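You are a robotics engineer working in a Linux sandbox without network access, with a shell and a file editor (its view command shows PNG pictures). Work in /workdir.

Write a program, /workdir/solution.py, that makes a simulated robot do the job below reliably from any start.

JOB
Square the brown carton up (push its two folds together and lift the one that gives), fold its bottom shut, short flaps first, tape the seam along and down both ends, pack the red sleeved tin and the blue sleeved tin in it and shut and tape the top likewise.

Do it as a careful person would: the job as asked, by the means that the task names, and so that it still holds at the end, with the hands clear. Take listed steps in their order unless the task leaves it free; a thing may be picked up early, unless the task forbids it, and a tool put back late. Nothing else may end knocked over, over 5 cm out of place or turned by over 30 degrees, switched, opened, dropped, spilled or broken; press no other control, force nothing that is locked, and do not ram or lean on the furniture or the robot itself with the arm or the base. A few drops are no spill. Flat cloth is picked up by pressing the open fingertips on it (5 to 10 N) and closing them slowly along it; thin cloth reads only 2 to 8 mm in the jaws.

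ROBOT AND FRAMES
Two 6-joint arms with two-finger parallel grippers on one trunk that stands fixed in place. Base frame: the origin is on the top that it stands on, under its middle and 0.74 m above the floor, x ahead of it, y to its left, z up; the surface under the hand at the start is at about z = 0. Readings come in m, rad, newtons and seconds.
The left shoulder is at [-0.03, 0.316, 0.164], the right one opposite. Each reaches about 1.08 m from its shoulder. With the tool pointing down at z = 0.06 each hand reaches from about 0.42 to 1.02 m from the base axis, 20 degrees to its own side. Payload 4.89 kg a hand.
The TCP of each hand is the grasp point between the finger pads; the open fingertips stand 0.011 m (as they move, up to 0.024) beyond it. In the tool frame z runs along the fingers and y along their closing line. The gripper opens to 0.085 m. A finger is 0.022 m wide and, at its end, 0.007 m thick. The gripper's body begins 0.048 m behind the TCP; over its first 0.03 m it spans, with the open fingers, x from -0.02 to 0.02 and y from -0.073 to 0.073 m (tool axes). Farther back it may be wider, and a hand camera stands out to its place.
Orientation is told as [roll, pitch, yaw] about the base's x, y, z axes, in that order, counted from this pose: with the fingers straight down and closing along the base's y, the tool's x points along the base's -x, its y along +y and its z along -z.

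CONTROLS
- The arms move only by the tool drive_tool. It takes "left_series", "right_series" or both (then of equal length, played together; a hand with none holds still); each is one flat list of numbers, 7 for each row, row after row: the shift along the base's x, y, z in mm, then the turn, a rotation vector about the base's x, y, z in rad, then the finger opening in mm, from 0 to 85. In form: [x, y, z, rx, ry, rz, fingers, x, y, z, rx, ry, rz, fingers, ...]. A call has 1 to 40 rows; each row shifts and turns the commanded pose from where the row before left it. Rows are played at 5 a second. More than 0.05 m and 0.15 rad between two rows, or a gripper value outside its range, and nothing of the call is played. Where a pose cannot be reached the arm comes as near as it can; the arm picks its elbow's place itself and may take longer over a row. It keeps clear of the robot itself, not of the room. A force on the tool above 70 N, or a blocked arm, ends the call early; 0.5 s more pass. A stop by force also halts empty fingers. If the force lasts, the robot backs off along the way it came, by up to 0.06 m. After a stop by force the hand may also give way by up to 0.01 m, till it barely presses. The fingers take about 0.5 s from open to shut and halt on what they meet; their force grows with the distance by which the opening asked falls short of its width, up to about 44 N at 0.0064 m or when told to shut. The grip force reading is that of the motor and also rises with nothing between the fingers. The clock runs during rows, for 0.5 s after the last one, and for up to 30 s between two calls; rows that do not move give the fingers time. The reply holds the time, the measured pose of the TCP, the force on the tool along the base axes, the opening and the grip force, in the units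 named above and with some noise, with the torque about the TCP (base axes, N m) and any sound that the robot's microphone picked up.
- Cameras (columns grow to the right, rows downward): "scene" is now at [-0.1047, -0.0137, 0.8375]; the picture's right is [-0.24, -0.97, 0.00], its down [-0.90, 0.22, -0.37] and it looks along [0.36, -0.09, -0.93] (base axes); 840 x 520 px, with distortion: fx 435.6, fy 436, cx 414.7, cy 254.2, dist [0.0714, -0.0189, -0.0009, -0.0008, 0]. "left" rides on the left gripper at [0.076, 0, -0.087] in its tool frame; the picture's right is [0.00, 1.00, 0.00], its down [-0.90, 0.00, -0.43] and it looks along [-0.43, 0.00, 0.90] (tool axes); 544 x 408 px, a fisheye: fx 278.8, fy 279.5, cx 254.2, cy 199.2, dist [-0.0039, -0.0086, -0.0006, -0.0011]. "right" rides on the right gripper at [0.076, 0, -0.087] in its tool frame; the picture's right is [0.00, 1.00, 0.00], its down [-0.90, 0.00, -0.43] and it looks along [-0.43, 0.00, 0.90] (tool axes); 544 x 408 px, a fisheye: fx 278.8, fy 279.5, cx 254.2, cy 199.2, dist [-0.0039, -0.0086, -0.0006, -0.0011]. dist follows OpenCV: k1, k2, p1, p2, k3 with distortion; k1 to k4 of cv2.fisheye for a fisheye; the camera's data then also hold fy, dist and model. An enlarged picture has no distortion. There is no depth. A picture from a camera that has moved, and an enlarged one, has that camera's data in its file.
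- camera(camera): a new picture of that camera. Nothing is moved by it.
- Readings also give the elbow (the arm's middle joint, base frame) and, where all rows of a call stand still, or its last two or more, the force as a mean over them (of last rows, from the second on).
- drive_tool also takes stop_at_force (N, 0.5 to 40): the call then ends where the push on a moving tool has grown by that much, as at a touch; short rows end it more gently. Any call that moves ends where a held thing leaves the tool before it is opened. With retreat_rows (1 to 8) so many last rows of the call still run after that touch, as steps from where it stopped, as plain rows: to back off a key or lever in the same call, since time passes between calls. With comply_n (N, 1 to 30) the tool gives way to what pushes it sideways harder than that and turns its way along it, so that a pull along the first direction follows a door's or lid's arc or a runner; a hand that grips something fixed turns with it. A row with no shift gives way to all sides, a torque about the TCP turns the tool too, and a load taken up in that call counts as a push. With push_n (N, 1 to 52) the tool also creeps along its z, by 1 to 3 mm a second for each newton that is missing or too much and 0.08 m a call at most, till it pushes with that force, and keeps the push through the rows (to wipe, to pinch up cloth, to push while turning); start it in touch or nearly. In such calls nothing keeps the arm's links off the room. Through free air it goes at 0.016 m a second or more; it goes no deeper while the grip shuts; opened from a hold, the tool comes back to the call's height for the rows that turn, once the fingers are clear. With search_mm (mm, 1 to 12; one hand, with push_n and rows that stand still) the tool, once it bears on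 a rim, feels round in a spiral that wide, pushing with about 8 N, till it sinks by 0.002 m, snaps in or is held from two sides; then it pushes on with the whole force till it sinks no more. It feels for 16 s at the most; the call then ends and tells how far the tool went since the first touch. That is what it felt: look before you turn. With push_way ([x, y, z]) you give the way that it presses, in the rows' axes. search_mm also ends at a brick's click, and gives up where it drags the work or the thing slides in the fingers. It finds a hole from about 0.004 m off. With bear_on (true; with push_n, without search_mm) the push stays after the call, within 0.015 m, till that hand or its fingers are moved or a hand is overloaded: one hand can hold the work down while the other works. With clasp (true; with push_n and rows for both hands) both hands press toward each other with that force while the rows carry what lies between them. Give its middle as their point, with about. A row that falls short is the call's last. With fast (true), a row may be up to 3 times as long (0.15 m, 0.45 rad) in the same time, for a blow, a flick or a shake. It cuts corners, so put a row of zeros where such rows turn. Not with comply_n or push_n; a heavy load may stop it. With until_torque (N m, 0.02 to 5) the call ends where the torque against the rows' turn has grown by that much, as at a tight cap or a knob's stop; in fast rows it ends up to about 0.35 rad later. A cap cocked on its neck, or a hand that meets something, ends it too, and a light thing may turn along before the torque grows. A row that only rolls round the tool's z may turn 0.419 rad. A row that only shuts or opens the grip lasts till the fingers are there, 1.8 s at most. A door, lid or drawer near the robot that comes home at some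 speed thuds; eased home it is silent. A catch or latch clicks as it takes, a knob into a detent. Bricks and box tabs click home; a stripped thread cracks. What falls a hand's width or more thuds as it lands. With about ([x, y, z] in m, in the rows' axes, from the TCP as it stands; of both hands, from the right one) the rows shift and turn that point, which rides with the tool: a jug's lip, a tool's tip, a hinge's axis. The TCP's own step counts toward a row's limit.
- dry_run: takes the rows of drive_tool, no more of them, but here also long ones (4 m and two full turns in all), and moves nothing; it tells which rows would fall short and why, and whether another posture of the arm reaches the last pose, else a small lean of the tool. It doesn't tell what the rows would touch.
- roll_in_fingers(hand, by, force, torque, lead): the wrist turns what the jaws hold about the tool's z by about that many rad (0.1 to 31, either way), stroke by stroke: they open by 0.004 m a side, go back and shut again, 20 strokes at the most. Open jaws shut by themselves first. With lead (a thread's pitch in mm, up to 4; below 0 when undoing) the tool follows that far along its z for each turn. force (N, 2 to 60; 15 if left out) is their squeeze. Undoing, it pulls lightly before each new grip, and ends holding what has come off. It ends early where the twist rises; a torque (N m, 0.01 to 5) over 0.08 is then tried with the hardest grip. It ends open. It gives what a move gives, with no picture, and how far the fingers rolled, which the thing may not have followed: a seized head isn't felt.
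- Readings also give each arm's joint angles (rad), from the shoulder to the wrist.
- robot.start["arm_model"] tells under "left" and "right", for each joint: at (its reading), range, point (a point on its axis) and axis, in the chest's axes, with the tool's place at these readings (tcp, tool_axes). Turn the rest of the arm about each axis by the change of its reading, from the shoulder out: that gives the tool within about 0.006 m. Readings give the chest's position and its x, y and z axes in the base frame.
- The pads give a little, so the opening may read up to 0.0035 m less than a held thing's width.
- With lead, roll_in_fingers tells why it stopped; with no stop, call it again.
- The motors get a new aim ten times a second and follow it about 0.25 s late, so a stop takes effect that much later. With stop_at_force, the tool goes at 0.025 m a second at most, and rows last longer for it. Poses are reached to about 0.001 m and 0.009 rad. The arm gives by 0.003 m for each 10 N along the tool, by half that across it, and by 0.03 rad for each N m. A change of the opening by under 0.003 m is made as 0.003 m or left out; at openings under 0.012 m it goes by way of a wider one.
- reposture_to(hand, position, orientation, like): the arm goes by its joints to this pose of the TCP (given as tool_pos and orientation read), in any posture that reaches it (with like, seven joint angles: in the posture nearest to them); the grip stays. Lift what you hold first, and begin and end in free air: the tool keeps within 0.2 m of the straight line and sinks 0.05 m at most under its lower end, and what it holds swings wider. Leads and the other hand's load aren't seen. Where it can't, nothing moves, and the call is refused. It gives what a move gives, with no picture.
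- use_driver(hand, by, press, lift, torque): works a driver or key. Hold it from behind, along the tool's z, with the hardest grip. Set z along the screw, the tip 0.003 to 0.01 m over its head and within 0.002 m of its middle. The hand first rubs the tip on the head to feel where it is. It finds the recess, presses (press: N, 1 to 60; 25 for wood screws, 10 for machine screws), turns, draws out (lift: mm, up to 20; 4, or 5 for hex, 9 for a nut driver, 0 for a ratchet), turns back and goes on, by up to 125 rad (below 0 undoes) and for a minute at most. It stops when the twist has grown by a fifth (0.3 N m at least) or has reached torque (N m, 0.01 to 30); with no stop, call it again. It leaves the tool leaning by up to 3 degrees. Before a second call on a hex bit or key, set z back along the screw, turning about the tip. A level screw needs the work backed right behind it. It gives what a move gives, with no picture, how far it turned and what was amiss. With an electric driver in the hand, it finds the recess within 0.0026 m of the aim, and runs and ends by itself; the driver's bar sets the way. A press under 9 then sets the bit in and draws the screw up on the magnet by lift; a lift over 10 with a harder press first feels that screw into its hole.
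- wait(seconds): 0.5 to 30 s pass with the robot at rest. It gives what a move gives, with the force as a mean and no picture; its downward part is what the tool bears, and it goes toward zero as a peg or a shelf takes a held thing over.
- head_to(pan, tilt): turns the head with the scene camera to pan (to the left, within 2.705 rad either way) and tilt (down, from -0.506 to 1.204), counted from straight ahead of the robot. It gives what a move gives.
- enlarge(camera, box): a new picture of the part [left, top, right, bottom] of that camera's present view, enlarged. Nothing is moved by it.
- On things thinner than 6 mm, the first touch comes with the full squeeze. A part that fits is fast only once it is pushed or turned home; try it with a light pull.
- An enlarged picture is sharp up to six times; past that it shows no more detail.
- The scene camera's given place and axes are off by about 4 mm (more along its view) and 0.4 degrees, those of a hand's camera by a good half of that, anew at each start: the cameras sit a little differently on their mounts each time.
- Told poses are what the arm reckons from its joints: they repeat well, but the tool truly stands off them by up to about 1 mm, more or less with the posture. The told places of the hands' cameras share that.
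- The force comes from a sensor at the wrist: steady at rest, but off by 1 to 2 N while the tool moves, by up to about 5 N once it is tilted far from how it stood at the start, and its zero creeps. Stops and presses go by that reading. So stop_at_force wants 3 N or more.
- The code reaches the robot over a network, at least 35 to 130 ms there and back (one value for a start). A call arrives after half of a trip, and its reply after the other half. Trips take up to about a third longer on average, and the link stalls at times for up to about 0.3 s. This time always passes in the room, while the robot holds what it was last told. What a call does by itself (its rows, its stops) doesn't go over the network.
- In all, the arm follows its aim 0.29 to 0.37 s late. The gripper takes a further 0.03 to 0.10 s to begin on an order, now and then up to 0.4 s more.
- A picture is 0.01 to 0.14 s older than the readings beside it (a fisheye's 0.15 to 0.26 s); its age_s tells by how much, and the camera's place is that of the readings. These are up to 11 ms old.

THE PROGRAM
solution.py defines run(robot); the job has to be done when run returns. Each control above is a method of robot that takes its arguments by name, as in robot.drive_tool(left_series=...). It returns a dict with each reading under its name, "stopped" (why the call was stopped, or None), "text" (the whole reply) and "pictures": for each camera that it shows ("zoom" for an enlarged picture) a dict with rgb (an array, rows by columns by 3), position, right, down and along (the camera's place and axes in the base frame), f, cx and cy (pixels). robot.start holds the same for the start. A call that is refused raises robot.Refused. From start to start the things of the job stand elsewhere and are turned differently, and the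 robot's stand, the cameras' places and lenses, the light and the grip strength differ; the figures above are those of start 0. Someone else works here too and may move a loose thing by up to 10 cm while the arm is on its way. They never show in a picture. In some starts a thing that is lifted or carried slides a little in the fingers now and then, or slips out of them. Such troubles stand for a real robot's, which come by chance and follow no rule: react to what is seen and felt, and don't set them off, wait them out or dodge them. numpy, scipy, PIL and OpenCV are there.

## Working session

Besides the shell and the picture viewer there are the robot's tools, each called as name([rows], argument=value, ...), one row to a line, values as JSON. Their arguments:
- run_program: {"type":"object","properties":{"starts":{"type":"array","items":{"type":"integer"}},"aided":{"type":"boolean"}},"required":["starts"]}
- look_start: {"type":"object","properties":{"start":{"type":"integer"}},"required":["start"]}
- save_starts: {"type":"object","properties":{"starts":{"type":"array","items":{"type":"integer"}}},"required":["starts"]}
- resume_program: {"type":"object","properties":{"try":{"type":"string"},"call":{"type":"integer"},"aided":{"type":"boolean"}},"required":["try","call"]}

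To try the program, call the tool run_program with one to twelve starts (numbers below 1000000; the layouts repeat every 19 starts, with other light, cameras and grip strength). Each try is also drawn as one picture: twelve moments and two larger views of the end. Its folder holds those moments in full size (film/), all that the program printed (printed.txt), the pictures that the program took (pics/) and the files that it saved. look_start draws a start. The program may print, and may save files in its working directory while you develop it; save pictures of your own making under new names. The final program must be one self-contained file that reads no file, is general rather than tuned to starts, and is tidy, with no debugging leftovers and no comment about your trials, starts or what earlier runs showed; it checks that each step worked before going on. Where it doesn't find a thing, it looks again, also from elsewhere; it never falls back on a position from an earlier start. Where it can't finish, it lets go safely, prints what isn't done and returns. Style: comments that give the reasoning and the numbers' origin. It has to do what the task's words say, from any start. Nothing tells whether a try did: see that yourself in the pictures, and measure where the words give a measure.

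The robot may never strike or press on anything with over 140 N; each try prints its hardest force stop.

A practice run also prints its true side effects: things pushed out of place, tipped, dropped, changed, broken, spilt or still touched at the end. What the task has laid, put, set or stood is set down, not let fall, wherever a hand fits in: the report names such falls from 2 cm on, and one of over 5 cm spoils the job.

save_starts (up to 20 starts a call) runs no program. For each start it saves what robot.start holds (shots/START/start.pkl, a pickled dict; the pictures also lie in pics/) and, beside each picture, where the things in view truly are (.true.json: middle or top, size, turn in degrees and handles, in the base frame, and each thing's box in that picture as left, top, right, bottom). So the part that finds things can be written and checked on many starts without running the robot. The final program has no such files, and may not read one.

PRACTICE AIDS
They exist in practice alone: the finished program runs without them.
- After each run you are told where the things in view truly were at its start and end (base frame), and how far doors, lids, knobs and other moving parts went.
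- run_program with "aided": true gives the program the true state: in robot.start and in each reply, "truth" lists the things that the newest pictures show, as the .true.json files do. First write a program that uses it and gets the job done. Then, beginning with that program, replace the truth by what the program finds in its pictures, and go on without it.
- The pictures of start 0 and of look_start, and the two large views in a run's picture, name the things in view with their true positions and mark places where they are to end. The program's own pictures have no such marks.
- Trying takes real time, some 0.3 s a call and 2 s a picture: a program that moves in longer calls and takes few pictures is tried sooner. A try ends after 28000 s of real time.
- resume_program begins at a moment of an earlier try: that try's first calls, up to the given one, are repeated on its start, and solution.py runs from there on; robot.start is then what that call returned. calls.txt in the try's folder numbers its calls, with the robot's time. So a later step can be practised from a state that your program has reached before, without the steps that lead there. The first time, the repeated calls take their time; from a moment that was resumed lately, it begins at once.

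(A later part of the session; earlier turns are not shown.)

```bash
cd /workdir; python - <<'E'
p='src/b_arm.py'; s=open(p).read()
a=s.index("    def rate(self, arm, moves"); b=s.index("    def drive(self, paths")
s=s[:a]+'''    def rate(self, arm, moves, opening, load=NO_LOAD, work=None, beside=None):
        """Note each move's least room and the arm's balls along it, and return the rooms.

        `beside` are the other arm's balls meanwhile; without them it counts as folded back.
        """
        if not moves:
            return np.zeros(0)
        joints, reached = arm.solve(np.array([move.poses for move in moves]))
        balls, room = self.arm_room(arm, joints, opening, load, work)
        smooth = np.abs(np.diff(joints, axis=1)).max((1, 2), initial=0) < 2.5   # no joint has to go round
        room = np.where(reached.all(1) & smooth, room.min(1), -1)
        beside = self.other(arm).body(FOLDED_BACK, OPEN, NO_LOAD)[0] if beside is None else beside
        if len(beside) and (room > 0).any():
            room[room > 0] = np.minimum(room[room > 0], ball_distance(balls[room > 0], beside) - 0.005)
        for move, move.balls, move.room in zip(moves, balls, room):
            move.arm, move.opening = arm, opening
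        return room

    @staticmethod
    def merit(room):
        """Room counts up to PLENTY; earlier moves in a list are liked a little better."""
        return np.where(room > 0, np.minimum(room, PLENTY) - np.linspace(0, 0.006, len(room)), -np.inf)

    def choose(self, arm, moves, opening, load=NO_LOAD, work=None, beside=None):
        """The roomiest of the moves."""
        room = self.rate(arm, moves, opening, load, work, beside)
        if not (room > 0).any():
            raise Trouble(f"the {arm.side} arm has no room to work on the {work}")
        return moves[self.merit(room).argmax()]

    def choose_pair(self, left_moves, left_opening, right_moves, right_opening, work):
        """The roomiest pair of moves for both hands at once."""
        left_merit = self.merit(self.rate(self.left, left_moves, left_opening, work=work, beside=NO_LOAD))
        right_room = self.rate(self.right, right_moves, right_opening, work=work, beside=NO_LOAD)
        rights = [move for move in right_moves if move.room > 0]
        best, pair = -np.inf, None
        for k in np.argsort(-left_merit)[:12] if rights else ():
            room = np.minimum(right_room[right_room > 0], left_moves[k].room)
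            room = np.minimum(room, ball_distance(np.array([move.balls for move in rights]), left_moves[k].balls) - 0.005)
            merit = self.merit(room) - 0.006 * k / len(left_moves)
            if merit.max() > best:
                best, pair, least = merit.max(), (left_moves[k], rights[merit.argmax()]), room[merit.argmax()]
        if pair is None:
            raise Trouble(f"the arms have no room to work on the {work} together")
        pair[0].room = pair[1].room = least
        return pair

'''+s[b:]
s=s.replace('''        self.poses, self.way = list(poses), way
''','''        self.poses, self.way = list(poses), way
        self.arm = self.opening = self.balls = self.room = None   # known once it has been rated
''')
s=s.replace('''    def travel_both(self, moves, left_opening, right_opening):
        """Bring both hands to the first poses of their moves."""
        self.travel(self.left, moves[self.left].poses[0], left_opening)
        self.left.engaged = True
        self.travel(self.right, moves[self.right].poses[0], right_opening)
        self.left.engaged = False
''','''    def begin(self, *moves):
        """Bring the hands to the first poses of their moves."""
        for move in moves:
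            self.travel(move.arm, move.poses[0], move.opening)
            move.arm.engaged = True
        for move in moves:
            move.arm.engaged = False

    def play(self, moves, first, last, *pace, **options):
        """Drive the poses from `first` up to `last` of one move, or of two together."""
        self.drive({move.arm: move.poses[first:last] for move in moves}, *pace, **options)
''')
open(p,'w').write(s)
E
cat > src/e_job.py <<'E'
# ------------------------------------------------------------------------------------------ plans

def tin_grip(lean, camera):
    """The tool in a tin's frame: across it, the fingertips 18 mm down its sides, leant along it."""
    return pose(Z * (2 * TIN[2] + 0.002), leaning(X, lean, camera * X))


def gun_grip(lean, camera, at):
    """The tool in the gun's frame: across the handle, leant towards the nose."""
    return pose([at, HANDLE_LINE, 0.032], leaning(X, lean, camera * X))


# The gun's handle lies too near the right arm's base for an upright hand, so that hand leans over the
# roll, the farther back the more it leans. For taping the left hand comes from behind the handle.
FETCH_GRIPS = [gun_grip(lean, camera, at) for lean, at in ((30, -0.058), (15, -0.05), (40, -0.07), (50, -0.085))
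               for camera in (1, -1)]
TAPING_GRIPS = [gun_grip(lean, 1, -0.06) for lean in (-25, -18, -33)]
UPRIGHT_TIN_GRIPS = [tin_grip(0, camera) for camera in (1, -1)]
TIN_GRIPS = [tin_grip(lean, camera) for lean in (0, 15, -15, 30, -30) for camera in (1, -1)]
JAWS = {"gun": 0.05, **{name: OPEN for name in TINS}}   # the opening with which the hand comes
APPROACH = 0.08   # a grip is lined up from this far back, where the hand's camera sees the thing whole

LEG = 0.07        # how far the roller goes down each end wall; the blade cuts 28 mm above it
START_TILT, END_TILT, CUT_TILT = 5, 50, 34


def reaching(place, grip):
    """The tool lined up before a grip, at it, and lifted."""
    return [drawn_back(place @ grip, APPROACH), place @ grip, raised(place @ grip, 0.05)]


def gun_pose(along, height, tilt):
    """In the box's ground frame, the gun with its roller's middle there, its handle tilted ahead of upright."""
    nose, roll_side = -Z * cos(tilt) - X * sin(tilt), Z * sin(tilt) - X * cos(tilt)
    return placed(ROLLER, np.array([along, 0, height]), np.column_stack([nose, roll_side, np.cross(nose, roll_side)]))


def taping_outline(box, grip):
    """The tool's main poses in taping: five while a hand holds ahead of it, then five with that hand behind."""
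    top = box.top()
    wall, over = OUTER[0] + ROLLER_RADIUS, top + ROLLER_RADIUS
    return [box.ground() @ gun_pose(*where) @ grip for where in (
        (-wall - 0.03, top - LEG, START_TILT), (-wall, top - LEG, START_TILT), (-wall, top - 0.03, START_TILT),
        (-wall, over, START_TILT), (-0.07, over, START_TILT + 5), (0.06, over, 40), (wall, over, END_TILT),
        (wall, top - LEG, END_TILT), (wall, top - LEG, CUT_TILT), (wall + 0.03, top - LEG, CUT_TILT))]


def fold_edge(flat, lean, side, along, height):
    """A half open hand beside a fold, touching it with the fingertips' inner edges only.

    Flat finger faces would pinch both layers of card and lock the fold.
    """
    rotation = leaning(side * X, lean, side * X)
    return flat @ touching(np.array([along, 0, height]), rotation, 0.05, -side * X)


def fixed_fold_hand(flat, gap, height=0.004, lean=10):
    return fold_edge(flat, lean, -1, FIXED_FOLD - gap, height)


def giving_fold_hand(flat, angle, gap, lift):
    """The hand at the fold that gives, when the narrow wall under it stands at this angle."""
    return fold_edge(flat, 15, 1, INNER[0] + 2 * INNER[1] * cos(angle) + gap, CARD + 2 * INNER[1] * sin(angle) + lift)


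def lying_box(flat):
    return Box(flat @ pose(0 * Z, turn(X, -90)))


def flap_hand(ground, hinge, outward, rotation, angle, radius=0.055):
    """Shut fingertips on the outside of a flap that is folded in by this angle."""
    push = -outward * cos(angle) - Z * sin(angle)
    point = hinge + (Z * cos(angle) - outward * sin(angle)) * radius - push * CARD
    return ground @ touching(point, rotation, SHUT, push)


def least_room(*moves):
    return min(move.room for move in moves)


class Planner:
    """Chooses places on the table and the hands' moves. Nothing here moves the robot."""

    def __init__(self, cell):
        self.cell = cell
        self.left, self.right = cell.arms

    @contextmanager
    def supposing(self, without=(), **blocks):
        """For a while, reckon with these blocks too, and without those named."""
        kept = self.cell.blocks
        self.cell.blocks = {name: part for name, part in {**kept, **blocks}.items() if name not in without}
        try:
            yield
        finally:
            self.cell.blocks = kept

    def floor_room(self, frames, balls, skip=()):
        """For each pose, the least room of these balls, laid out from it, on the table."""
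        centres = apply(np.reshape(frames, (-1, 4, 4)), balls[:, :3])
        return self.cell.room_at(np.concatenate([centres, balls[:, 3:] + 0 * centres[..., :1]], -1), skip).min(-1)

    @staticmethod
    def best(candidates, room_of, what):
        """The first candidate with room enough, else the roomiest of the first thirty."""
        rooms = []
        for candidate in candidates[:30]:
            try:
                rooms.append(room_of(candidate))
            except Trouble:
                rooms.append(0)
            if rooms[-1] > 0.012:
                break
        if max(rooms, default=0) <= 0:
            raise Trouble(f"no room {what}")
        return candidates[np.argmax(rooms)]

    def carrying(self, arms, name, place, grips, spots):
        """The move that takes a loose thing to one of the spots, earlier ones by preference."""
        def moves():
            return [Move(reaching(place, grip) + reaching(spot, grip), spot) for spot in spots for grip in grips]

        arm = max(arms, key=lambda arm: self.cell.merit(self.cell.rate(arm, moves(), JAWS[name], work=name)).max(initial=-1))
        return self.cell.choose(arm, moves(), JAWS[name], work=name)

    def tin_spots(self, name, place, reserved):
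        """Free spots for a tin where the left hand can take it upright; none if it lies on one now."""
        outline = footprint(-TIN[0], TIN[0], TIN[1])

        def is_clear(frames):
            points = apply(frames, outline[:, :3])
            return np.min([block_distance(points, *block).min(-1) for block in reserved], 0) > 0.015

        def is_handy(frames):
            moves = [Move(reaching(frame, grip)) for frame in frames for grip in UPRIGHT_TIN_GRIPS]
            return self.cell.rate(self.left, moves, OPEN, work=name).reshape(-1, 2).max(1) > 0.008

        if is_clear(place[None])[0] and is_handy([place])[0]:
            return []
        spots = np.array([on_table(*spot) for spot in product(sweep(0, 0.56, 0.01), sweep(-0.2, 0.35, 0.01), (0, 45, 90, 135))])
        spots = spots[is_clear(spots)]
        room = self.floor_room(spots, np.vstack([outline, footprint(-0.01, 0.01, OPEN / 2)]), [name])
        order = np.argsort(-np.minimum(room, 0.025) + 0.02 * norm(spots[:, :3, 3] - place[:3, 3]))
        spots = spots[order[room[order] > 0.01][:400]]
        spots = spots[is_handy(spots)]
        if not len(spots):
            raise Trouble(f"no free spot for the {name}")
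        return [spot @ on_table(0, 0, yaw) for spot in spots[:20] for yaw in (0, 180)]

    def gun_spot(self, box, grip, home):
        """The right hand's move that lays the gun where the left hand can take it by its taping grip."""
        spots = np.array([on_table(*spot) for spot in product(sweep(0.18, 0.42, 0.02), sweep(-0.58, -0.2, 0.02), range(105, 300, 15))])
        with self.supposing(box=box.roofed()):
            spots = spots[self.floor_room(spots, GUN_BALLS, ["gun"]) > 0.012]
            # The box is still to be turned over, so the gun had best lie well away from it.
            gaps = block_distance(apply(spots, GUN_BALLS[:, :3]), box.ground(), OUTER).min(-1) - 0.035
            spots, gaps = spots[gaps > 0.03], gaps[gaps > 0.03]
            room = self.cell.rate(self.left, [Move(reaching(spot, grip)) for spot in spots], JAWS["gun"], work="gun")
            order = np.argsort(-np.minimum(room, PLENTY) - 0.05 * np.minimum(gaps, 0.1))
            order = order[room[order] > 0][:40]
            move = self.carrying([self.right], "gun", home, FETCH_GRIPS, spots[order])
        move.room = min(move.room, room[norm((spots - move.way).reshape(-1, 16)).argmin()])
        return move

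    def taping_site(self, gun):
        """Where the box is to stand, with the left hand's grip on the gun and the gun's spot.

        The seam has to lie about diagonal, so that the left arm has the gun at its own side.
        """
        sites = [on_table(*site) for site in product(sweep(0.24, 0.32, 0.02), sweep(-0.2, 0.01, 0.015), (45, 35, 55))]
        sites.sort(key=lambda site: norm((table_place(site) - [0.28, 0, 45]) * [1, 0.7, 0.003]))
        with self.supposing(without=["carton", *TINS]):
            free = self.floor_room(sites, footprint(-0.125, 0.125, OUTER[1])) > 0.02

            def room_of(candidate):
                site, grip = candidate
                upside_down, upright = Box(site @ pose(0 * Z, turn(X, 180))), Box(site, (-1,))
                return least_room(*self.taping(upside_down, grip), *self.taping(upright, grip), self.gun_spot(upside_down, grip, gun))

            site, grip = self.best(list(product(np.array(sites)[free], TAPING_GRIPS)), room_of, "to tape the box")
            return site, grip, self.gun_spot(Box(site @ pose(0 * Z, turn(X, 180))), grip, gun).way

    def squaring(self, flat, slide):
        """The outlines of both hands' moves in squaring, the carton sliding lengthwise between them."""
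        slid = flat @ pose(X * slide)
        fixed = Move([fixed_fold_hand(flat, 0.012, 0.06), fixed_fold_hand(flat, 0.012),
                      fixed_fold_hand(slid, 0.003, 0.0095, 25), fixed_fold_hand(slid, 0.03, 0.05, 25)])
        giving = Move([giving_fold_hand(flat, 2, 0.012, 0.05), giving_fold_hand(flat, 2, 0.012, 0),
                       *[giving_fold_hand(slid, angle, 0, 0) for angle in (65, 90, 135)]])
        return fixed, giving

    def squaring_site(self, flat, taping_site):
        """Where the flat carton is to lie, and how far it is to slide as it opens."""
        sites = [on_table(*site) for site in product(sweep(0.18, 0.33, 0.015), sweep(-0.2, 0.14, 0.02), (-90, -80, -70, -60, -100))]
        with self.supposing(without=["carton", *TINS]):
            free = self.floor_room(sites, footprint(FIXED_FOLD - 0.02, GIVING_FOLD + 0.02, FLAT_HALF_WIDTH), ["mounts"]) > 0.015
            candidates = list(product([flat, *np.array(sites)[free]], (0, 0.04, -0.04, 0.08, -0.08)))
            pairs = [self.squaring(*candidate) for candidate in candidates]
            room = np.min([self.cell.rate(arm, [pair[k] for pair in pairs], 0.05) for k, arm in enumerate(self.cell.arms)], 0)
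            ends = np.array([site @ pose(X * slide) for site, slide in candidates])
            room = np.minimum(room, self.floor_room(ends, footprint(FIXED_FOLD - 0.04, INNER[0], FLAT_HALF_WIDTH), ["mounts"]))
            # Best of all it stays where it is, and ends near the taping site.
            cost = [0.3 * norm(end[:3, 3] - taping_site[:3, 3]) + 0.1 * abs(slide) + 0.04 * (site is not flat)
                    + 0.1 * norm(site[:3, 3] - flat[:3, 3]) for end, (site, slide) in zip(ends, candidates)]
            order = np.argsort(cost - 4 * np.minimum(room, 0.015))
            order = order[room[order] > 0]
            return candidates[self.best(order, lambda k: min(room[k], least_room(*self.standing_up(lying_box(ends[k]), taping_site))),
                                        "to square the carton")]

    def dragging(self, flat, site):
        """One hand's move that slides the flat carton under two fingertips."""
        outline, start, goal = footprint(FIXED_FOLD, GIVING_FOLD, FLAT_HALF_WIDTH), table_place(flat), table_place(site)
        goal[2] = start[2] + wrapped(goal[2] - start[2])
        corners = find_path(lambda places: self.floor_room([on_table(*place) for place in places], outline, ["carton", "mounts"]),
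                            start, goal, np.array([0.05, 0.05, 15]), 0.01)
        way = [on_table(*place) for a, b in zip(corners, corners[1:]) for place in np.linspace(a, b, 5)]

        def moves():
            holds = [touching(np.array([at, 0, 0.011]), leaning(X, lean, camera * X), OPEN, -Z)
                     for at in (0.04, 0, 0.09) for lean in (0, -15, 15, -30, 30) for camera in (1, -1)]
            return [Move([raised(flat @ hold, 0.06), *[place @ hold for place in way], raised(site @ hold, 0.06)]) for hold in holds]

        arm = max(self.cell.arms, key=lambda arm: self.cell.merit(self.cell.rate(arm, moves(), OPEN, work="carton")).max())
        return self.cell.choose(arm, moves(), OPEN, work="carton")

    def rolling(self, box, axis, senses, end_at):
        """Both hands' moves that roll the clasped box a quarter turn about its own x or y axis.

        One hand's two fingertips turn it, the other's shut tips are the pivot. `senses` are the
        directions that will do; its middle ends over the point `end_at`.
        """
        middle, half, about = box.frame[:3, 3], OUTER @ axis, box.frame[:3, :3] @ axis
        leftward = about * np.sign(about[1])

        def carried(sense):
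            """The box's poses: lifted 12 mm, turned with its lowest corner at that height, set down."""
            frames = [pose(middle + (end_at - middle) * (X + Y) * share, turn(about, 90 * sense * share) @ box.frame[:3, :3])
                      for share in sweep(0, 1, 1 / 12)]
            frames = [raised(frame, 0.012 - box.lowest(frame)) for frame in frames]
            return [box.frame] + frames + [raised(frames[-1], -0.012)]

        def clasping(frames, outward, cone, swing, opening):
            rotation = axes(-outward * cos(cone) - turn(leftward, swing) @ Z * sin(cone), outward)
            tool = touching(middle + outward * (half - 0.002), rotation, opening, -outward)   # 2 mm each make 5 N
            steps = np.array(frames) @ inverse(box.frame)
            poses = [step @ tool if opening else pose(apply(step, middle) - middle) @ tool for step in steps]
            clear, away = pose(outward * 0.02), pose(outward * 0.04 + Z * 0.02)
            return Move([away @ poses[0], clear @ poses[0], *poses, clear @ poses[-1], away @ poses[-1]], (frames[-1], sense))

        pairs = []
        for turner, sense in product(self.cell.arms, senses):
            frames, choices = carried(sense), []
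            for arm, outward in ((self.left, leftward), (self.right, -leftward)):
                if arm is turner:   # it swings through a quarter turn, so it starts 45 degrees back
                    opening, swings = 0.06, np.array([0, 15, -15, 30, -30]) - 45 * sense * np.sign(about[1])
                else:
                    opening, swings = SHUT, (0, 25, -25, 50, -50)
                choices += [[clasping(frames, outward, cone, swing, opening) for cone in (56, 48, 64) for swing in swings], opening]
            with self.supposing(without=["box"]), suppress(Trouble):
                pairs.append(self.cell.choose_pair(*choices, "box"))
        if not pairs:
            raise Trouble("the arms have no room to roll the box")
        return pairs[self.cell.merit(np.array([least_room(*pair) for pair in pairs])).argmax()]

    def standing_up(self, box, site):
        return self.rolling(box, X, (-1,), (box.frame[:3, 3] + site[:3, 3]) / 2)

    def steering(self, box, site):
        """The left hand's move that slides the standing box to a site, holding it by an upright long flap."""
        ground, rim, moves = box.ground(), box.top() - CARD + FLAP, []
        for side, lean, camera in product((1, -1), (0, 15, -15, 30, -30), (1, -1)):
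            grip = pose([0, side * (INNER[1] + CARD / 2), rim - 0.012], leaning(X, lean, camera * X))
            way = [blend(ground, site, share) @ grip for share in sweep(0, 1, 0.25)]
            moves.append(Move([drawn_back(way[0], 0.06), *way, drawn_back(way[-1], 0.06)]))
        return self.cell.choose(self.left, moves, 0.04, work="box")

    def short_folding(self, box):
        """Both hands' moves that fold a short flap each, so that their pushes cancel."""
        ground, top = box.ground(), box.top()

        def moves(outward):
            hinge, found = outward * INNER[0] + Z * (top - 2 * CARD), []
            for lean, aside, camera in product((20, 10, 30), (0, 10, -10), (1, -1)):
                rotation = turn(X, aside) @ leaning(outward, lean, camera * outward)
                poses = [flap_hand(ground, hinge, outward, rotation, angle) for angle in (-20, *sweep(0, 120, 10), 90, 50)]
                found.append(Move([raised(poses[0], 0.05), *poses, raised(poses[-1], 0.06)]))
            return found

        with self.supposing(box=box.body(*[([0, side * INNER[1], top], [INNER[0], CARD, FLAP]) for side in (1, -1)])):
            return self.cell.choose_pair(moves(X), SHUT, moves(-X), SHUT, "box")

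    def long_folding(self, box):
        """The moves that fold the first long flap, hold the short ones down meanwhile, and fold the second."""
        ground, top = box.ground(), box.top()

        def moves(outward, radius):
            hinge, found = outward * INNER[1] + Z * (top - CARD), []
            for lean, aside, camera in product((35, 25, 45), (0, 20, -20), (outward, -outward, X, -X)):
                rotation = turn(Y, aside) @ leaning(outward, lean, camera)
                poses = [flap_hand(ground, hinge, outward, rotation, angle, radius) for angle in (-25, *sweep(0, 90, 10), 60, 30)]
                found.append(Move([pose(ground[:3, :3] @ outward * 0.03 + Z * 0.03) @ poses[0], *poses, raised(poses[-1], 0.06)]))
            return found

        holds = [ground @ touching(np.array([0, -0.035, top - CARD]), leaning(-Y, lean, camera * Y), OPEN, -Z)
                 for lean, camera in product((5, 10, 0), (-1, 1))]
        with self.supposing(box=box.body(([0, -INNER[1], top], [INNER[0], CARD, FLAP]))):
            first, hold = self.cell.choose_pair(moves(Y, 0.05), SHUT, [Move([raised(hold, 0.11), hold]) for hold in holds], OPEN, "box")
        with self.supposing(box=box.body()):
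            return first, hold, self.cell.choose(self.right, moves(-Y, 0.055), SHUT, work="box", beside=first.balls[-4:])

    def taping(self, box, grip):
        """The outline of the left hand's move with the gun, and the right hand's holds ahead of it and behind it."""
        def holds(places, yaws):
            """The open hand across the seam, a fingertip on each long flap."""
            tools = [box.ground() @ touching(np.array([at, 0, box.top()]), turn(Z, yaw) @ leaning(X, lean, camera * X), 0.065, -Z)
                     for at, yaw, lean, camera in product(places, yaws, (40, 25, 55, 10), (1, -1))]
            return [Move([raised(tool, 0.07), tool]) for tool in tools]

        with self.supposing(without=["gun"], box=box.body()):
            taper = self.cell.choose(self.left, [Move(taping_outline(box, grip))], HANDLE_WIDTH, load_of("gun", grip), "box")
        with self.supposing(without=["gun"], box=box.body()):
            ahead = self.cell.choose(self.right, holds((0.05, 0.07, 0.03), (-20, -35, 0, -50)), 0.065, work="box", beside=taper.balls[:5])
            behind = self.cell.choose(self.right, holds((-0.075, -0.06), (180, 165, 195, 150, 210)), 0.065, work="box", beside=taper.balls[5:])
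        return taper, ahead, behind

    def packing(self, box, side):
        """The left hand's move that lays a tin lengthwise in one half of the box.

        The knuckles are nearly as wide as the box, so the hand goes in upright along its middle and
        then swings about them. It keeps 2 cm off the middle, to leave room for its camera.
        """
        ground, floor, rim = box.ground(), 2 * CARD, box.top() - CARD + FLAP
        swing, knuckles, moves = 15, 0.095, []
        for camera in (1, -1):
            upright = ground @ pose(-0.02 * camera * X + Z * floor) @ tin_grip(0, camera)
            about = ground @ pose(Z * (upright[2, 3] + knuckles))
            swung = raised(about @ pose(0 * Z, turn(X, side * swing)) @ inverse(about) @ upright, 0.004)
            moves.append(Move([raised(upright, rim + 0.02), raised(upright, 0.05), raised(swung, 0.046), swung]))
        with self.supposing(box=box.walls()):
            return self.cell.choose(self.left, moves, 2 * TIN[1], work="box")


# -------------------------------------------------------------------------------------------- job

TRIES = 3


class Job:
    """The steps of the job, and where the things are believed to be."""

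    def __init__(self, robot):
        self.cell = Cell(robot)
        self.eyes, self.plan = Eyes(self.cell), Planner(self.cell)
        self.left, self.right = self.cell.arms
        self.places = {}   # of the loose things on the table
        self.box = self.taping_site = self.taping_grip = self.gun_spot = self.gun_home = self.squaring_site = None

    # ---- loose things

    def set_place(self, name, place):
        self.places[name] = place
        self.cell.blocks[name] = blocks_of(name, place)

    def forget(self, name):
        del self.places[name], self.cell.blocks[name]

    def set_box(self, box):
        self.box = box
        self.cell.blocks["box"] = box.solid()

    def survey(self):
        self.eyes.rise()
        for name, place in self.eyes.survey().items():
            self.set_place(name, place)

    def pick(self, arm, name, grips, spot=None):
        """Take up a loose thing by the best of the grips with which it can also be set down on `spot`."""
        cell = self.cell
        width, opening = HANDLE_WIDTH if name == "gun" else 2 * TIN[1], JAWS[name]
        for _ in range(2 * TRIES):
            place = self.places[name]
            moves = [Move(reaching(place, grip) + ([] if spot is None else reaching(spot, grip)), grip) for grip in grips]
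            move = cell.choose(arm, moves, opening, work=name)
            cell.begin(move)
            seen = self.eyes.loose_thing(name, place, arm)
            self.set_place(name, seen)
            if (apart(seen, place) > np.array([0.025, 0.25])).any():
                continue   # it has been moved: line up anew
            above, tool, lifted = reaching(seen, move.way)
            cell.drive({arm: [above, drawn_back(tool, 0.05)]})
            cell.drive({arm: [tool]}, 0.006, guard=12)
            cell.grip(arm, SHUT)
            if abs(arm.width - width) < 0.007:
                self.forget(name)
                arm.load = load_of(name, move.way)
                cell.drive({arm: [lifted]}, 0.015)
                return move.way, seen
            cell.grip(arm, opening)
            cell.drive({arm: [above]})
        raise Trouble(f"could not grip the {name}")

    def put(self, arm, name, grip, place):
        """Set a held thing down on the table and let go."""
        cell, (above, tool, lifted) = self.cell, reaching(place, grip)
        cell.travel(arm, lifted)
        cell.drive({arm: [raised(tool, 0.02)]}, 0.02)
        cell.drive({arm: [tool]}, 0.004, guard=25)
        cell.grip(arm, 0.05 if name == "gun" else arm.width + 0.016)
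        arm.load = NO_LOAD
        self.set_place(name, place)
        cell.drive({arm: [above]}, 0.025)

    def carry(self, arms, name, grips, spots):
        """Take a loose thing to one of the spots; return where it was."""
        move = self.plan.carrying(arms, name, self.places[name], grips, spots)
        grip, place = self.pick(move.arm, name, grips, move.way)
        self.put(move.arm, name, grip, move.way)
        return place

    # ---- making room

    def choose_sites(self):
        self.taping_site, self.taping_grip, self.gun_spot = self.plan.taping_site(self.places["gun"])
        self.squaring_site = self.plan.squaring_site(self.places["carton"], self.taping_site)

    def park_tins(self):
        """Move each tin that is in the carton's way, or that the left hand cannot take upright."""
        flat, (site, slide) = self.places["carton"], self.squaring_site
        reserved = [*blocks_of("carton", site), *blocks_of("carton", blend(flat, site, 0.5)), *blocks_of("gun", self.gun_spot),
                    (site @ pose(X * (min(slide, 0) + FIXED_FOLD)), np.array([0.04, FLAT_HALF_WIDTH, 0.01])),
                    (self.taping_site, np.array([0.135, 0.1, 0.01]))]
        for name in sorted(TINS, key=lambda name: -self.places[name][0, 3]):
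            spots = self.plan.tin_spots(name, self.places[name], reserved)
            if spots:
                self.carry(self.cell.arms, name, TIN_GRIPS, spots)

    def drag_carton(self):
        """Slide the flat carton to the squaring site."""
        cell, site = self.cell, self.squaring_site[0]
        for _ in range(TRIES + 1):
            if (apart(self.places["carton"], site) < np.array([0.008, 0.05])).all():
                return
            move = self.plan.dragging(self.places["carton"], site)
            arm, poses = move.arm, move.poses
            cell.begin(move)
            unloaded = arm.force
            cell.drive({arm: [raised(poses[1], 0.002)]}, 0.015)
            cell.press(arm, -Z, 10, 0.0003, unloaded)
            sunk = arm.aim[2, 3] - poses[1][2, 3]
            cell.drive({arm: [raised(tool, sunk) for tool in poses[1:-1]]}, 0.012, 0.05)
            cell.drive({arm: poses[-1:]}, 0.02)
            self.set_place("carton", site)
            self.set_place("carton", self.eyes.flat_carton(site))
        raise Trouble("could not slide the carton to a free place")

    # ---- squaring and turning

    def square(self):
        """Push the folds together, lift the one that gives, and fold it past square so that it stays."""
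        cell, left, right, flat, slide = self.cell, self.left, self.right, self.places["carton"], self.squaring_site[1]
        slid = flat @ pose(X * slide)

        def arc(frame, first, last, gap, lift):
            return [giving_fold_hand(frame, angle, gap, lift) for angle in sweep(first, last, 5)]

        fixed, giving = self.plan.squaring(flat, slide)
        with self.plan.supposing(without=["carton"]):
            pair = cell.choose_pair([fixed], 0.05, [giving], 0.05, "carton")
        cell.begin(*pair)
        cell.drive({left: [fixed_fold_hand(flat, 0.012)], right: arc(flat, 2, 2, 0.012, 0.002)}, 0.008, guard=15)
        cell.drive({left: [fixed_fold_hand(flat, -0.003)], right: arc(flat, 2, 2, -0.003, 0.002)}, 0.002)   # about 12 N
        cell.drive({right: arc(flat, 2, 10, -0.003, 0.002)}, 0.003)
        cell.drive({right: arc(flat, 15, 60, -0.002, 0.001)}, 0.01)
        cell.drive({left: [fixed_fold_hand(slid, -0.002)], right: arc(slid, 60, 60, -0.002, 0.001)}, 0.008)
        # The left fingers lean out of the rising wall's way; then the right ones, which now sit in the
        # notch of their fold, hold the box down alone.
        cell.drive({left: [fixed_fold_hand(slid, 0.003, 0.0095, 25)], right: arc(slid, 65, 90, 0, -0.001)}, 0.012)
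        cell.drive({right: arc(slid, 90, 90, 0, -0.005)}, 0.002)
        cell.drive({left: [fixed_fold_hand(slid, 0.015, 0.012, 25), fixed.poses[-1]]}, 0.015)
        self.forget("carton")
        self.set_box(lying_box(slid))
        cell.fold_back(left)
        # The creases spring back by about 45 degrees, less the longer they are held.
        cell.drive({right: [giving_fold_hand(slid, angle, 0, -0.004 * (135 - angle) / 45) for angle in sweep(95, 135, 5)]}, 0.01)
        cell.wait(5)
        cell.drive({right: arc(slid, 130, 80, 0, 0.001) + arc(slid, 80, 80, 0.02, 0.04)}, 0.012)
        self.look_at_box()

    def look_at_box(self):
        self.cell.fold_back(*self.cell.arms)
        self.set_box(self.eyes.box(self.box))

    def roll(self, pair):
        """Clasp the box, roll it a quarter turn and set it down; return the sense of the roll."""
        cell, (frame, sense) = self.cell, pair[0].way
        cell.begin(*pair)
        for first, last, step in ((1, 2, 0.02), (2, 3, 0.003), (3, -3, 0.015), (-3, -2, 0.003), (-2, -1, 0.005), (-1, None, 0.02)):
            cell.play(pair, first, last, step)
        self.set_box(Box(frame, self.box.shut))
        self.look_at_box()
        return sense

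    def stand_bottom_up(self):
        self.roll(self.plan.standing_up(self.box, self.taping_site))

    def turn_over(self):
        sense = self.roll(self.plan.rolling(self.box, Y, (1, -1), self.taping_site[:3, 3]))
        self.roll(self.plan.rolling(self.box, Y, (sense,), self.taping_site[:3, 3]))

    def steer(self):
        """Slide the standing box to the taping site."""
        cell, site = self.cell, self.taping_site
        for _ in range(TRIES):
            if (apart(self.box.ground(), site) < np.array([0.012, 0.07])).all():
                return
            move = self.plan.steering(self.box, site)
            cell.begin(move)
            cell.play([move], 1, 2, 0.008, guard=6)
            cell.grip(self.left, 0.012)
            cell.grip(self.left, SHUT)
            cell.play([move], 2, -1, 0.01, 0.06)
            cell.grip(self.left, 0.03)
            cell.play([move], -1, None, 0.02)
            self.set_box(Box(site @ inverse(self.box.ground()) @ self.box.frame, self.box.shut))
            self.look_at_box()
        raise Trouble("could not slide the box to the taping site")

    # ---- flaps

    def fold_short_flaps(self):
        """Fold the short flaps well past flat; they spring back to about 70 degrees."""
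        cell, pair = self.cell, self.plan.short_folding(self.box)
        cell.begin(*pair)
        cell.play(pair, 1, 2, 0.008, guard=6)
        cell.play(pair, 2, -3, 0.006)
        cell.wait(2)
        cell.play(pair, -3, None, 0.015)

    def fold_long_flaps(self):
        """Fold the long flaps over the short ones; they spring back to about 50 degrees.

        A long flap would jam on the edge of a short one that stands up, so the right hand holds both
        short flaps down until the first long one covers them. The left then holds that one shut.
        """
        cell, left, right = self.cell, self.left, self.right
        first, hold, second = self.plan.long_folding(self.box)
        cell.begin(first, hold)
        unloaded = left.force
        cell.drive({right: [raised(hold.poses[1], 0.04)]}, 0.02)
        cell.drive({right: [raised(hold.poses[1], -0.003)]}, 0.005, guard=15)
        cell.play([first], 1, 2, 0.02)
        cell.play([first], 2, -3, 0.005, guard=15)
        cell.press(left, -Z, 8, 0.0003, unloaded)
        cell.play([hold], 0, 1, 0.02)
        left.engaged = True
        cell.begin(second)
        left.engaged = False
        cell.play([second], 1, 2, 0.02)
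        cell.play([second], 2, -3, 0.005, guard=15)
        cell.wait(2)
        cell.play([first, second], -3, None, 0.015)
        cell.blocks["box"] = self.box.roofed()

    # ---- tape

    def fetch_gun(self):
        """The right hand lays the gun where the left one can take it."""
        self.gun_home = self.carry([self.right], "gun", FETCH_GRIPS, [self.gun_spot])

    def return_gun(self):
        self.carry([self.right], "gun", FETCH_GRIPS, [self.gun_home])

    def tape(self):
        """One strip up the near end wall, along the seam and down the far end wall, cut there."""
        cell, left, right, top, grip = self.cell, self.left, self.right, self.box.top(), self.taping_grip
        ground, (_, ahead, behind) = self.box.ground(), self.plan.taping(self.box, grip)
        wall, over = OUTER[0] + ROLLER_RADIUS, top + ROLLER_RADIUS
        self.pick(left, "gun", [grip])

        def tool(along, height, tilt, push=0 * Z):
            """The tool pose for the roller there, advanced by as much as arm and grip give under `push`."""
            gun = ground @ gun_pose(along, height, tilt)
            lever, push = apply(gun, ROLLER) - apply(gun, grip[:3, 3]), ground[:3, :3] @ push
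            return pose(0.00022 * push + 0.04 * np.cross(np.cross(lever, push), lever)) @ gun @ grip

        def roller():
            return apply(inverse(ground) @ left.tool @ inverse(grip), ROLLER)

        def hold_down(move):
            left.engaged = True
            cell.begin(move)
            left.engaged = False
            unloaded = right.force
            cell.drive({right: [raised(move.poses[1], 0.002)]}, 0.008)
            cell.press(right, -Z, 16, 0.0003, unloaded)

        along = ground[:3, 0]
        cell.travel(left, tool(-wall - 0.03, top - LEG, START_TILT))
        hold_down(ahead)
        unloaded = left.force
        cell.drive({left: [tool(-wall, top - LEG, START_TILT)]}, 0.006)
        cell.press(left, along, 4.5, 0.0014, unloaded)
        ground = ground @ pose(X * (roller()[0] + wall))   # where the wall was felt
        cell.drive({left: [tool(-wall, top - 0.006, START_TILT, 4.5 * X)]}, 0.005)
        cell.drive({left: [tool(-wall + 0.009, over + 0.003, START_TILT), tool(-0.095, over + 0.003, START_TILT)]}, 0.003)
        cell.press(left, -Z, 8, 0.0003, unloaded)
        grip = pose(X * (roller()[2] - over)) @ grip   # the hand sits that much nearer the nose than it meant to
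        cell.drive({left: [tool(-0.07, over, START_TILT + 5, -8 * Z)]}, 0.005)
        cell.play([ahead], 0, 1, 0.02)
        cell.fold_back(right)
        cell.drive({left: [tool(at, over, tilt, -8 * Z) for at, tilt in zip(sweep(-0.05, 0.06, 0.02), np.linspace(15, 40, 7))]}, 0.007)
        cell.blocks["box"] = self.box.body()
        hold_down(behind)
        # Pushed down on the edge, the roller would wedge there and shove the box, so it goes round it free.
        cell.drive({left: [tool(0.098, over, END_TILT, -6 * Z), tool(wall - 0.007, over - 0.003, END_TILT),
                           tool(wall + 0.001, over - 0.009, END_TILT), tool(wall + 0.002, top - 0.014, END_TILT)]}, 0.004)
        cell.press(left, -along, 4.5, 0.001, unloaded)
        wall = roller()[0]
        cell.drive({left: [tool(wall, top - LEG, END_TILT, -4.5 * X)]}, 0.005)
        for tilt in sweep(44, CUT_TILT, 2):   # standing the gun up brings its blade to the tape
            cell.heard = ""
            cell.drive({left: [tool(wall, top - LEG, tilt, -4.5 * X)]}, 0.005, 0.03)
            if "snap" in cell.heard:
                break
        cell.drive({left: [tool(wall + 0.03, top - LEG, tilt)]}, 0.008)
        cell.play([behind], 0, 1, 0.02)
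        self.set_box(Box(self.box.frame, self.box.shut + (round(self.box.frame[2, 2]),)))
        self.put(left, "gun", grip, self.gun_spot)
        self.look_at_box()

    # ---- packing

    def pack(self, name, side):
        """Lay a tin lengthwise in one half of the box."""
        cell, left, move = self.cell, self.left, self.plan.packing(self.box, side)
        above, inside, aside, down = move.poses
        self.pick(left, name, UPRIGHT_TIN_GRIPS)
        cell.travel(left, above)
        cell.drive({left: [inside, aside]}, 0.008, 0.05, guard=8)
        cell.drive({left: [down]}, 0.005, guard=12)
        cell.grip(left, left.width + 0.008)
        left.load = NO_LOAD
        cell.drive({left: [aside, inside, above]}, 0.015, 0.08)
        self.look_at_box()

    # ---- the whole

    def steps(self):
        return [("find the things", self.survey), ("plan", self.choose_sites), ("clear a place", self.park_tins),
                ("slide the carton there", self.drag_carton), ("square the carton", self.square),
                ("stand it bottom up", self.stand_bottom_up), ("steer", self.steer), ("fetch the gun", self.fetch_gun),
                ("short flaps", self.fold_short_flaps), ("long flaps", self.fold_long_flaps), ("tape the bottom", self.tape),
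                ("turn the box over", self.turn_over), ("steer", self.steer), ("pack the red tin", lambda: self.pack("red tin", 1)),
                ("pack the blue tin", lambda: self.pack("blue tin", -1)), ("steer", self.steer),
                ("short flaps", self.fold_short_flaps), ("long flaps", self.fold_long_flaps), ("tape the top", self.tape),
                ("put the gun back", self.return_gun)]


def run(robot):
    job = Job(robot)
    for what, step in job.steps():
        print("step:", what)
        step()
E
python - <<'E'
p='src/a_geo.py'; s=open(p).read()
s=s.replace("from itertools import product\n","from contextlib import contextmanager, suppress\nfrom itertools import product\n")
open(p,'w').write(s)
p='src/c_things.py'; s=open(p).read()
s=s.rstrip('\n')+'''

    def roofed(self):
        """Blocks for the standing box with its upper long flaps sprung back half way."""
        return self.body(([0, 0, self.top()], [INNER[0], 0.04, 0.05]))


'''
open(p,'w').write(s)
p='dev/kmock.py'; s=open(p).read()
s=s.replace("np.round(S.table_place(job.squaring_site),2).tolist())","np.round(S.table_place(job.squaring_site[0]),2).tolist()+[job.squaring_site[1]])")
s=s.replace("if what=='fetch the gun': out+=' gun%s'%np.round(S.table_place(job.places['gun']),2).tolist()","if what=='plan': out+=' gun%s b%.0f'%(np.round(S.table_place(job.gun_spot),2).tolist(),np.degrees(np.arcsin(job.taping_grip[0,2])))")
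open(p,'w').write(s)
E
cat > dev/kall.sh <<'E'
#!/bin/bash
cd /workdir; L=${@:-0 1 3 4 5 6 7 8 9 10 11 12 13 14 15 16 17 18}
echo $L | tr ' ' '\n' | OMP_NUM_THREADS=1 xargs -P2 -n1 python dev/kmock.py 2>&1 | sort -n | sed 's/np.float64//g' | cut -c1-${W:-400}
E
chmod +x dev/kall.sh; time dev/kall.sh
```

```text
0 OK sim 619 s 215 calls cpu 25  W[0.3,-0.03,45.0] S[0.26,-0.14,-80.0,0] gun[0.32,-0.5,-120.0] b33 tins[[0.14,0.06,0.0],[0.04,0.14,90.0]] 
1 OK sim 621 s 213 calls cpu 27  W[0.29,-0.0,45.0] S[0.3,0.14,-100.0,0.08] gun[0.32,-0.32,-135.0] b33 tins[[0.1,0.19,-135.0],[0.45,0.31,0.0]] [('slide the carton there', ['begin', 'travel'], (-0.006, 'w1-Ow2', 'left')), ('turn the box over', ['roll', 'play'], (-0.003, 'links-table', 'left')), ('turn the box over', ['roll', 'play'], (-0.003, 'links-table', 'left'))]
3 OK sim 641 s 215 calls cpu 35  W[0.29,-0.0,45.0] S[0.28,-0.04,-80.0,0] gun[0.4,-0.48,-105.0] b33 tins[[0.18,0.14,0.0],[0.45,0.1,-45.0]] 
4 FAIL stand it bottom up: Trouble("the right arm's goal is not free") [('stand_bottom_up', 1119), ('roll', 1111), ('begin', 511), ('travel', 497), ('way_to', 481)] sim 110 s 42 calls cpu 15  W[0.32,-0.07,35.0] S[0.25,-0.18,-70.0,0] gun[0.38,-0.48,-105.0] b18 tins[[0.13,0.01,180.0],[0.09,0.11,0.0]] 
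5 FAIL stand it bottom up: Trouble("the right arm's goal is not free") [('stand_bottom_up', 1119), ('roll', 1111), ('begin', 511), ('travel', 497), ('way_to', 481)] sim 118 s 42 calls cpu 10  W[0.32,-0.07,35.0] S[0.29,-0.16,-90.0,0.04] gun[0.32,-0.5,-120.0] b25 tins[[0.09,0.11,0.0],[0.11,-0.08,90.0]] 
6 FAIL plan: Trouble('no room to tape the box') [('choose_sites', 1038), ('taping_site', 795), ('best', 730)] sim 7 s 3 calls cpu 3  
7 OK sim 639 s 214 calls cpu 26  W[0.32,-0.07,35.0] S[0.33,-0.2,-90.0,0] gun[0.4,-0.48,-90.0] b18 tins[[0.11,-0.11,-45.0],[0.14,0.02,0.0]] [('slide the carton there', ['begin', 'travel'], (-0.002, 'w2-Ow2', 'left'))]
8 FAIL stand it bottom up: Trouble("the right arm's goal is not free") [('stand_bottom_up', 1119), ('roll', 1111), ('begin', 511), ('travel', 497), ('way_to', 481)] sim 124 s 44 calls cpu 12  W[0.32,-0.07,35.0] S[0.25,-0.18,-70.0,0] gun[0.36,-0.48,-120.0] b25 tins[[0.14,0.01,0.0],[0.09,0.11,0.0]] 
9 OK sim 639 s 214 calls cpu 32  W[0.29,-0.0,45.0] S[0.3,0.0,-90.0,0] gun[0.36,-0.46,-120.0] b33 tins[[0.15,0.17,45.0],[0.4,0.19,0.0]] [('turn the box over', ['roll', 'play'], (-0.003, 'links-table', 'left')), ('turn the box over', ['roll', 'play'], (-0.003, 'links-table', 'left'))]
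10 OK sim 618 s 205 calls cpu 32  W[0.29,-0.0,45.0] S[0.29,0.06,-90.0,0.04] gun[0.4,-0.36,-120.0] b33 tins[[0.22,0.25,180.0],[0.4,0.3,30.0]] [('tape the bottom', ['begin', 'travel'], (-0.005, 'w2-Ocamera', 'left')), ('tape the bottom', ['tape', 'pick'], (-0.005, 'w2-Ocamera', 'left')), ('tape the bottom', ['tape', 'pick'], (-0.007, 'w2-Ocamera', 'left')), ('tape the bottom', ['tape', 'travel'], (-
11 FAIL stand it bottom up: Trouble("the right arm's goal is not free") [('stand_bottom_up', 1119), ('roll', 1111), ('begin', 511), ('travel', 497), ('way_to', 481)] sim 111 s 42 calls cpu 13  W[0.32,-0.07,35.0] S[0.26,-0.18,-70.0,0] gun[0.4,-0.48,-105.0] b18 tins[[0.09,0.12,0.0],[0.14,0.02,180.0]] 
12 OK sim 608 s 209 calls cpu 29  W[0.29,-0.0,45.0] S[0.24,-0.1,-81.0,0] gun[0.38,-0.42,-105.0] b33 tins[[0.15,0.11,135.0],[0.46,0.08,135.0]] [('turn the box over', ['roll', 'play'], (-0.001, 'w2-shoulder', 'right')), ('turn the box over', ['roll', 'play'], (-0.005, 'w2-shoulder', 'right')), ('turn the box over', ['roll', 'play'], (-0.004, 'w2-shoulder', 'right'))]
13 FAIL clear a place: Trouble('no free spot for the red tin') [('park_tins', 1048), ('tin_spots', 762)] sim 27 s 13 calls cpu 21  W[0.27,-0.02,35.0] S[0.19,-0.08,-70.0,0.08] gun[0.3,-0.52,-105.0] b33 
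14 FAIL clear a place: Trouble('no free spot for the red tin') [('park_tins', 1048), ('tin_spots', 762)] sim 27 s 13 calls cpu 16  W[0.27,-0.02,35.0] S[0.23,-0.14,-80.0,0.08] gun[0.32,-0.52,-105.0] b33 
15 OK sim 639 s 213 calls cpu 33  W[0.29,-0.0,45.0] S[0.26,-0.08,-70.0,0] gun[0.36,-0.5,-120.0] b33 tins[[0.15,0.11,0.0],[0.44,0.1,135.0]] 
16 OK sim 629 s 213 calls cpu 35  W[0.29,-0.0,45.0] S[0.29,-0.04,-80.0,0] gun[0.42,-0.46,-90.0] b33 tins[[0.16,0.14,0.0],[0.43,0.13,135.0]] 
17 OK sim 632 s 213 calls cpu 30  W[0.29,-0.0,45.0] S[0.25,-0.08,-70.0,0] gun[0.36,-0.54,-120.0] b33 tins[[0.15,0.11,180.0],[0.44,0.1,135.0]] [('tape the bottom', ['put', 'travel'], (-0.006, 'elbow-Olinks', 'left')), ('tape the bottom', ['tape', 'put'], (-0.015, 'elbow-Olinks', 'left')), ('tape the bottom', ['tape', 'put'], (-0.021, 'elbow-Olinks', 'left')), ('tape the bottom', ['put', 'grip'], (-
18 FAIL stand it bottom up: Trouble("the right arm's goal is not free") [('stand_bottom_up', 1119), ('roll', 1111), ('begin', 511), ('travel', 497), ('way_to', 481)] sim 113 s 40 calls cpu 16  W[0.29,-0.0,45.0] S[0.2,-0.16,-62.0,0.08] gun[0.32,-0.54,-105.0] b33 tins[[0.14,0.05,-135.0],[0.48,-0.02,45.0]] 
real	3m31.649s
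user	5m59.749s
sys	0m55.010s
```

```bash
cd /workdir; python - <<'E'
p='src/b_arm.py'; s=open(p).read()
a=s.index("        joints = arm.solve(goal)[0]\n"); b=s.index("        # Counting the rows from where the tool is")
s=s[:a]+'''        if not self.other(arm).engaged:
            self.fold_back(self.other(arm))
        arm.opening = arm.opening if opening is None else opening
        poses = self.way_to(arm, arm.solve(goal)[0], arm.opening)
'''+s[b:]
s=s.replace('an idle other arm makes way if it must.','an idle other arm makes way first.')
open(p,'w').write(s)
p='src/e_job.py'; s=open(p).read()
s=s.replace('''            with self.supposing(without=["box"]), suppress(Trouble):''','''            with self.supposing(box=box.solid()), suppress(Trouble):''')
open(p,'w').write(s)
E
cat > dev/stub.py <<'E'
# ---- dev stub: perception from the truth
import time as _time
np.set_printoptions(precision=4,suppress=True,linewidth=200)
LAYOUTS=@@LAYOUTS@@
def _rep(cell,tag):
    r=cell.last; o='%s t=%.0f'%(tag,r['time'])
    for a in cell.arms:
        if a.side in cell.moved: o+=' |%s p%s F%s M%s w%.1f'%(a.side[0],np.round(a.tool[:3,3]*1000).astype(int).tolist(),a.force.tolist(),a.torque.tolist(),a.width*1000)
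    if r.get('heard'): o+=' H:'+str(r['heard'])[:60]
    if r['stopped']: o+=' STOP '+str(r['stopped'])[:90]
    if 'out of reach' in r['text']: o+=' REACH '+[l for l in r['text'].split('\n') if 'out of reach' in l][0][-110:]
    print(o.replace(', ',','))
class Spy:
    def __init__(s,robot): s.robot=robot; s.start=robot.start; s.Refused=robot.Refused; s.n=0; s.truth={}; s.cell=None; s.see(robot.start)
    def see(s,r):
        if r.get('truth'):
            for t in r['truth']: s.truth[t['name']]=t
    def __getattr__(s,name):
        def f(**kw):
            r=getattr(s.robot,name)(**kw); s.n+=1; s.see(r)
            if s.cell and name in('drive_tool','wait'):
                import traceback
                fr=[x for x in traceback.extract_stack() if x.name not in('f','drive','play','run','<lambda>')][-2:]
                s.cell.last=r; s.cell.moved=[k[:-7] for k in kw if k.endswith('series')] or ['left','right']
                for a in s.cell.arms: a.read(r)
                _rep(s.cell,'%d %s'%(s.n,'/'.join('%s:%d'%(x.name,x.lineno) for x in fr)))
            return r
        return f
class Eyes:
    def __init__(s,cell):
        s.cell=cell; s.robot=cell.robot; s.robot.cell=cell
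        p=np.array(cell.robot.start['right_tool_pos']); s.k=globals().get('LAYOUT',None)
        if s.k is None: s.k=min(LAYOUTS,key=lambda k: norm(np.array(LAYOUTS[k][0])-np.r_[cell.robot.start['left_tool_pos'],p]))
        print('layout',s.k); _,dy,dx,B=LAYOUTS[s.k]; s.dy=dy
        B={n:(np.array(f),np.array(h)) for n,(f,h) in B.items()}
        P=np.stack(list(np.meshgrid(*[MAP_LOW[i]+MAP_STEP*np.arange(MAP_SHAPE[i]) for i in(0,1)],indexing='ij'))+[np.zeros(MAP_SHAPE)+0.003],-1)
        cell.clutter=np.maximum(np.min([block_distance(P,*b) for b in B.values()]+[P[...,1]-(dy-0.8),P[...,0]+0.12-dx],0),0)
        cell.blocks.update({n:[B[n]] for n in('leaf','leaf2','wall')})
    def look(s,camera='scene'):
        s.robot.truth={}; r=s.robot.camera(camera=camera); s.log(); return r['pictures'][camera]
    def log(s):
        import json
        with open('truth.jsonl','a') as f: f.write(json.dumps({'call':s.robot.n,'truth':list(s.robot.truth.values()),'q':[a.joints.tolist() for a in s.cell.arms]})+'\n')
    def zoom(s,p,half):
        P=s.scene; q=(p-P['position'])@np.column_stack([P['right'],P['down'],P['along']]); u=P['f']*q[:2]/q[2]+[P['cx'],P['cy']]; k=P['f']*half/q[2]
        s.robot.enlarge(camera='scene',box=[int(v) for v in np.clip([u[0]-k*1.2,u[1]-k,u[0]+k*1.2,u[1]+k],0,[840,520,840,520])]); s.log()
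    def rise(s):
        c=s.cell; c.drive({a:[raised(a.aim,max(0,0.42-a.aim[2,3]))] for a in c.arms}); c.fold_back(*c.arms)
    def place(s,name):
        n,d={'carton':('brown carton',0),'gun':('red tape gun',0),'red tin':('red sleeved tin',90),'blue tin':('blue sleeved tin',90)}[name]
        t=s.robot.truth.get(n); return None if t is None else on_table(*t['centre'][:2],t['yaw']+d)
    def survey(s):
        out={}
        for pan in(-0.7,0.0):
            s.robot.head_to(pan=pan,tilt=1.2); s.scene=s.look()
            for n in('carton','gun',*TINS):
                if s.place(n) is not None: out[n]=s.place(n)
        print({n:table_place(p) for n,p in out.items()}); return out
    def loose_thing(s,name,place,arm):
        s.look(arm.side); p=s.place(name)
        if p is None: print('NOT SEEN',name); return place
        if name!='gun' and p[:3,0]@place[:3,0]<0: p=p@on_table(0,0,180)
        print(' seen',name,table_place(p),'thought',table_place(place)); return p
    def flat_carton(s,place):
        s.cell.fold_back(*s.cell.arms); s.scene=s.look(); s.zoom(apply(place,[0.075,0,0]),0.24); p=s.place('carton')
        print(' seen carton',table_place(p),'thought',table_place(place)); return p
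    def box(s,box):
        s.scene=s.look(); T=dict(s.robot.truth); s.zoom(box.frame[:3,3],0.2); T.update(s.robot.truth)
        print(' flaps',' '.join('%s=%.0f'%(''.join(w[0] for w in k.split()[2:4]),t['now']) for k,t in sorted(T.items()) if 'now' in t and 'carton' in k))
        print(' ',[(k,[t.get(x) for x in('centre','top','yaw','tilt') if x in t]) for k,t in T.items() if k in('brown carton','brown carton inside') or 'sleeved' in k])
        f=box.frame; x,y,yaw=table_place(f) if abs(f[2,0])<0.5 else (0,0,0); t=T.get('brown carton'); i=T.get('brown carton inside')
        if t is not None:
            c=np.array(t['centre']); front=apply(f,[0,0.077,0]); ax=0 if abs(f[2,0])<0.5 else 1
            have=np.degrees(np.arctan2(f[1,ax],f[0,ax])); d=wrapped(t['yaw']-have,90)
            R=turn(Z,d)@f[:3,:3]; f=pose(c-R@[0,0.077,0],R); print('  box',f[:3,3],'thought',box.frame[:3,3],'turned %.1f'%d)
            if norm(f[:2,3]-box.frame[:2,3])>0.06: raise Trouble('box far off')
        elif i is not None and abs(f[2,2])>0.9:
            d=wrapped(i['yaw']-yaw,90); f=pose([*i['top'][:2],0],turn(Z,d)@f[:3,:3]); print('  box(i)',f[:3,3],'thought',box.frame[:3,3],'turned %.1f'%d)
        else: print('  BOX NOT SEEN')
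        return Box(f,box.shut)
E
cat > dev/build.py <<'E'
# build.py stub [body.py] : solution.py from src with the truth stub (and an own run() from body.py)
import sys,pickle,glob
sys.path.insert(0,'/workdir/dev')
R=lambda f: open('/workdir/'+f).read()
src=R('src/a_geo.py')+R('src/b_arm.py')+R('src/c_things.py')
if sys.argv[1]=='stub':
    import lay,numpy as np
    L={}
    for k in range(19):
        d=pickle.load(open(f'/workdir/shots/{k}/start.pkl','rb')); dy,dx,th,B=lay.layout(k)
        L[k]=(list(map(float,[*d['left_tool_pos'],*d['right_tool_pos']])),dy,dx,{n:(np.round(f,4).tolist(),np.round(h,4).tolist()) for n,(f,h) in B.items()})
    src+=R('src/e_job.py')+'\n'+R('dev/stub.py').replace('@@LAYOUTS@@',repr(L))
    src+=open(sys.argv[2]).read()
open('/workdir/solution.py','w').write(src); compile(src,'solution.py','exec')
E
cat > /tmp/body.py <<'E'
def run(robot):
    job=Job(Spy(robot))
    for what,step in job.steps()[:8]:
        print('== step:',what); step()
        if what=='plan': print(table_place(job.taping_site),table_place(job.squaring_site[0]),job.squaring_site[1],table_place(job.gun_spot))
E
python dev/build.py stub /tmp/body.py; dev/kall.sh 16 4
```

```text
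4 OK sim 645 s 216 calls cpu 25  W[0.32,-0.07,35.0] S[0.25,-0.18,-70.0,0] gun[0.38,-0.48,-105.0] b18 tins[[0.13,0.01,180.0],[0.09,0.11,0.0]] 
16 OK sim 638 s 216 calls cpu 33  W[0.29,-0.0,45.0] S[0.29,-0.04,-80.0,0] gun[0.42,-0.46,-90.0] b33 tins[[0.16,0.14,0.0],[0.43,0.13,135.0]] 
```

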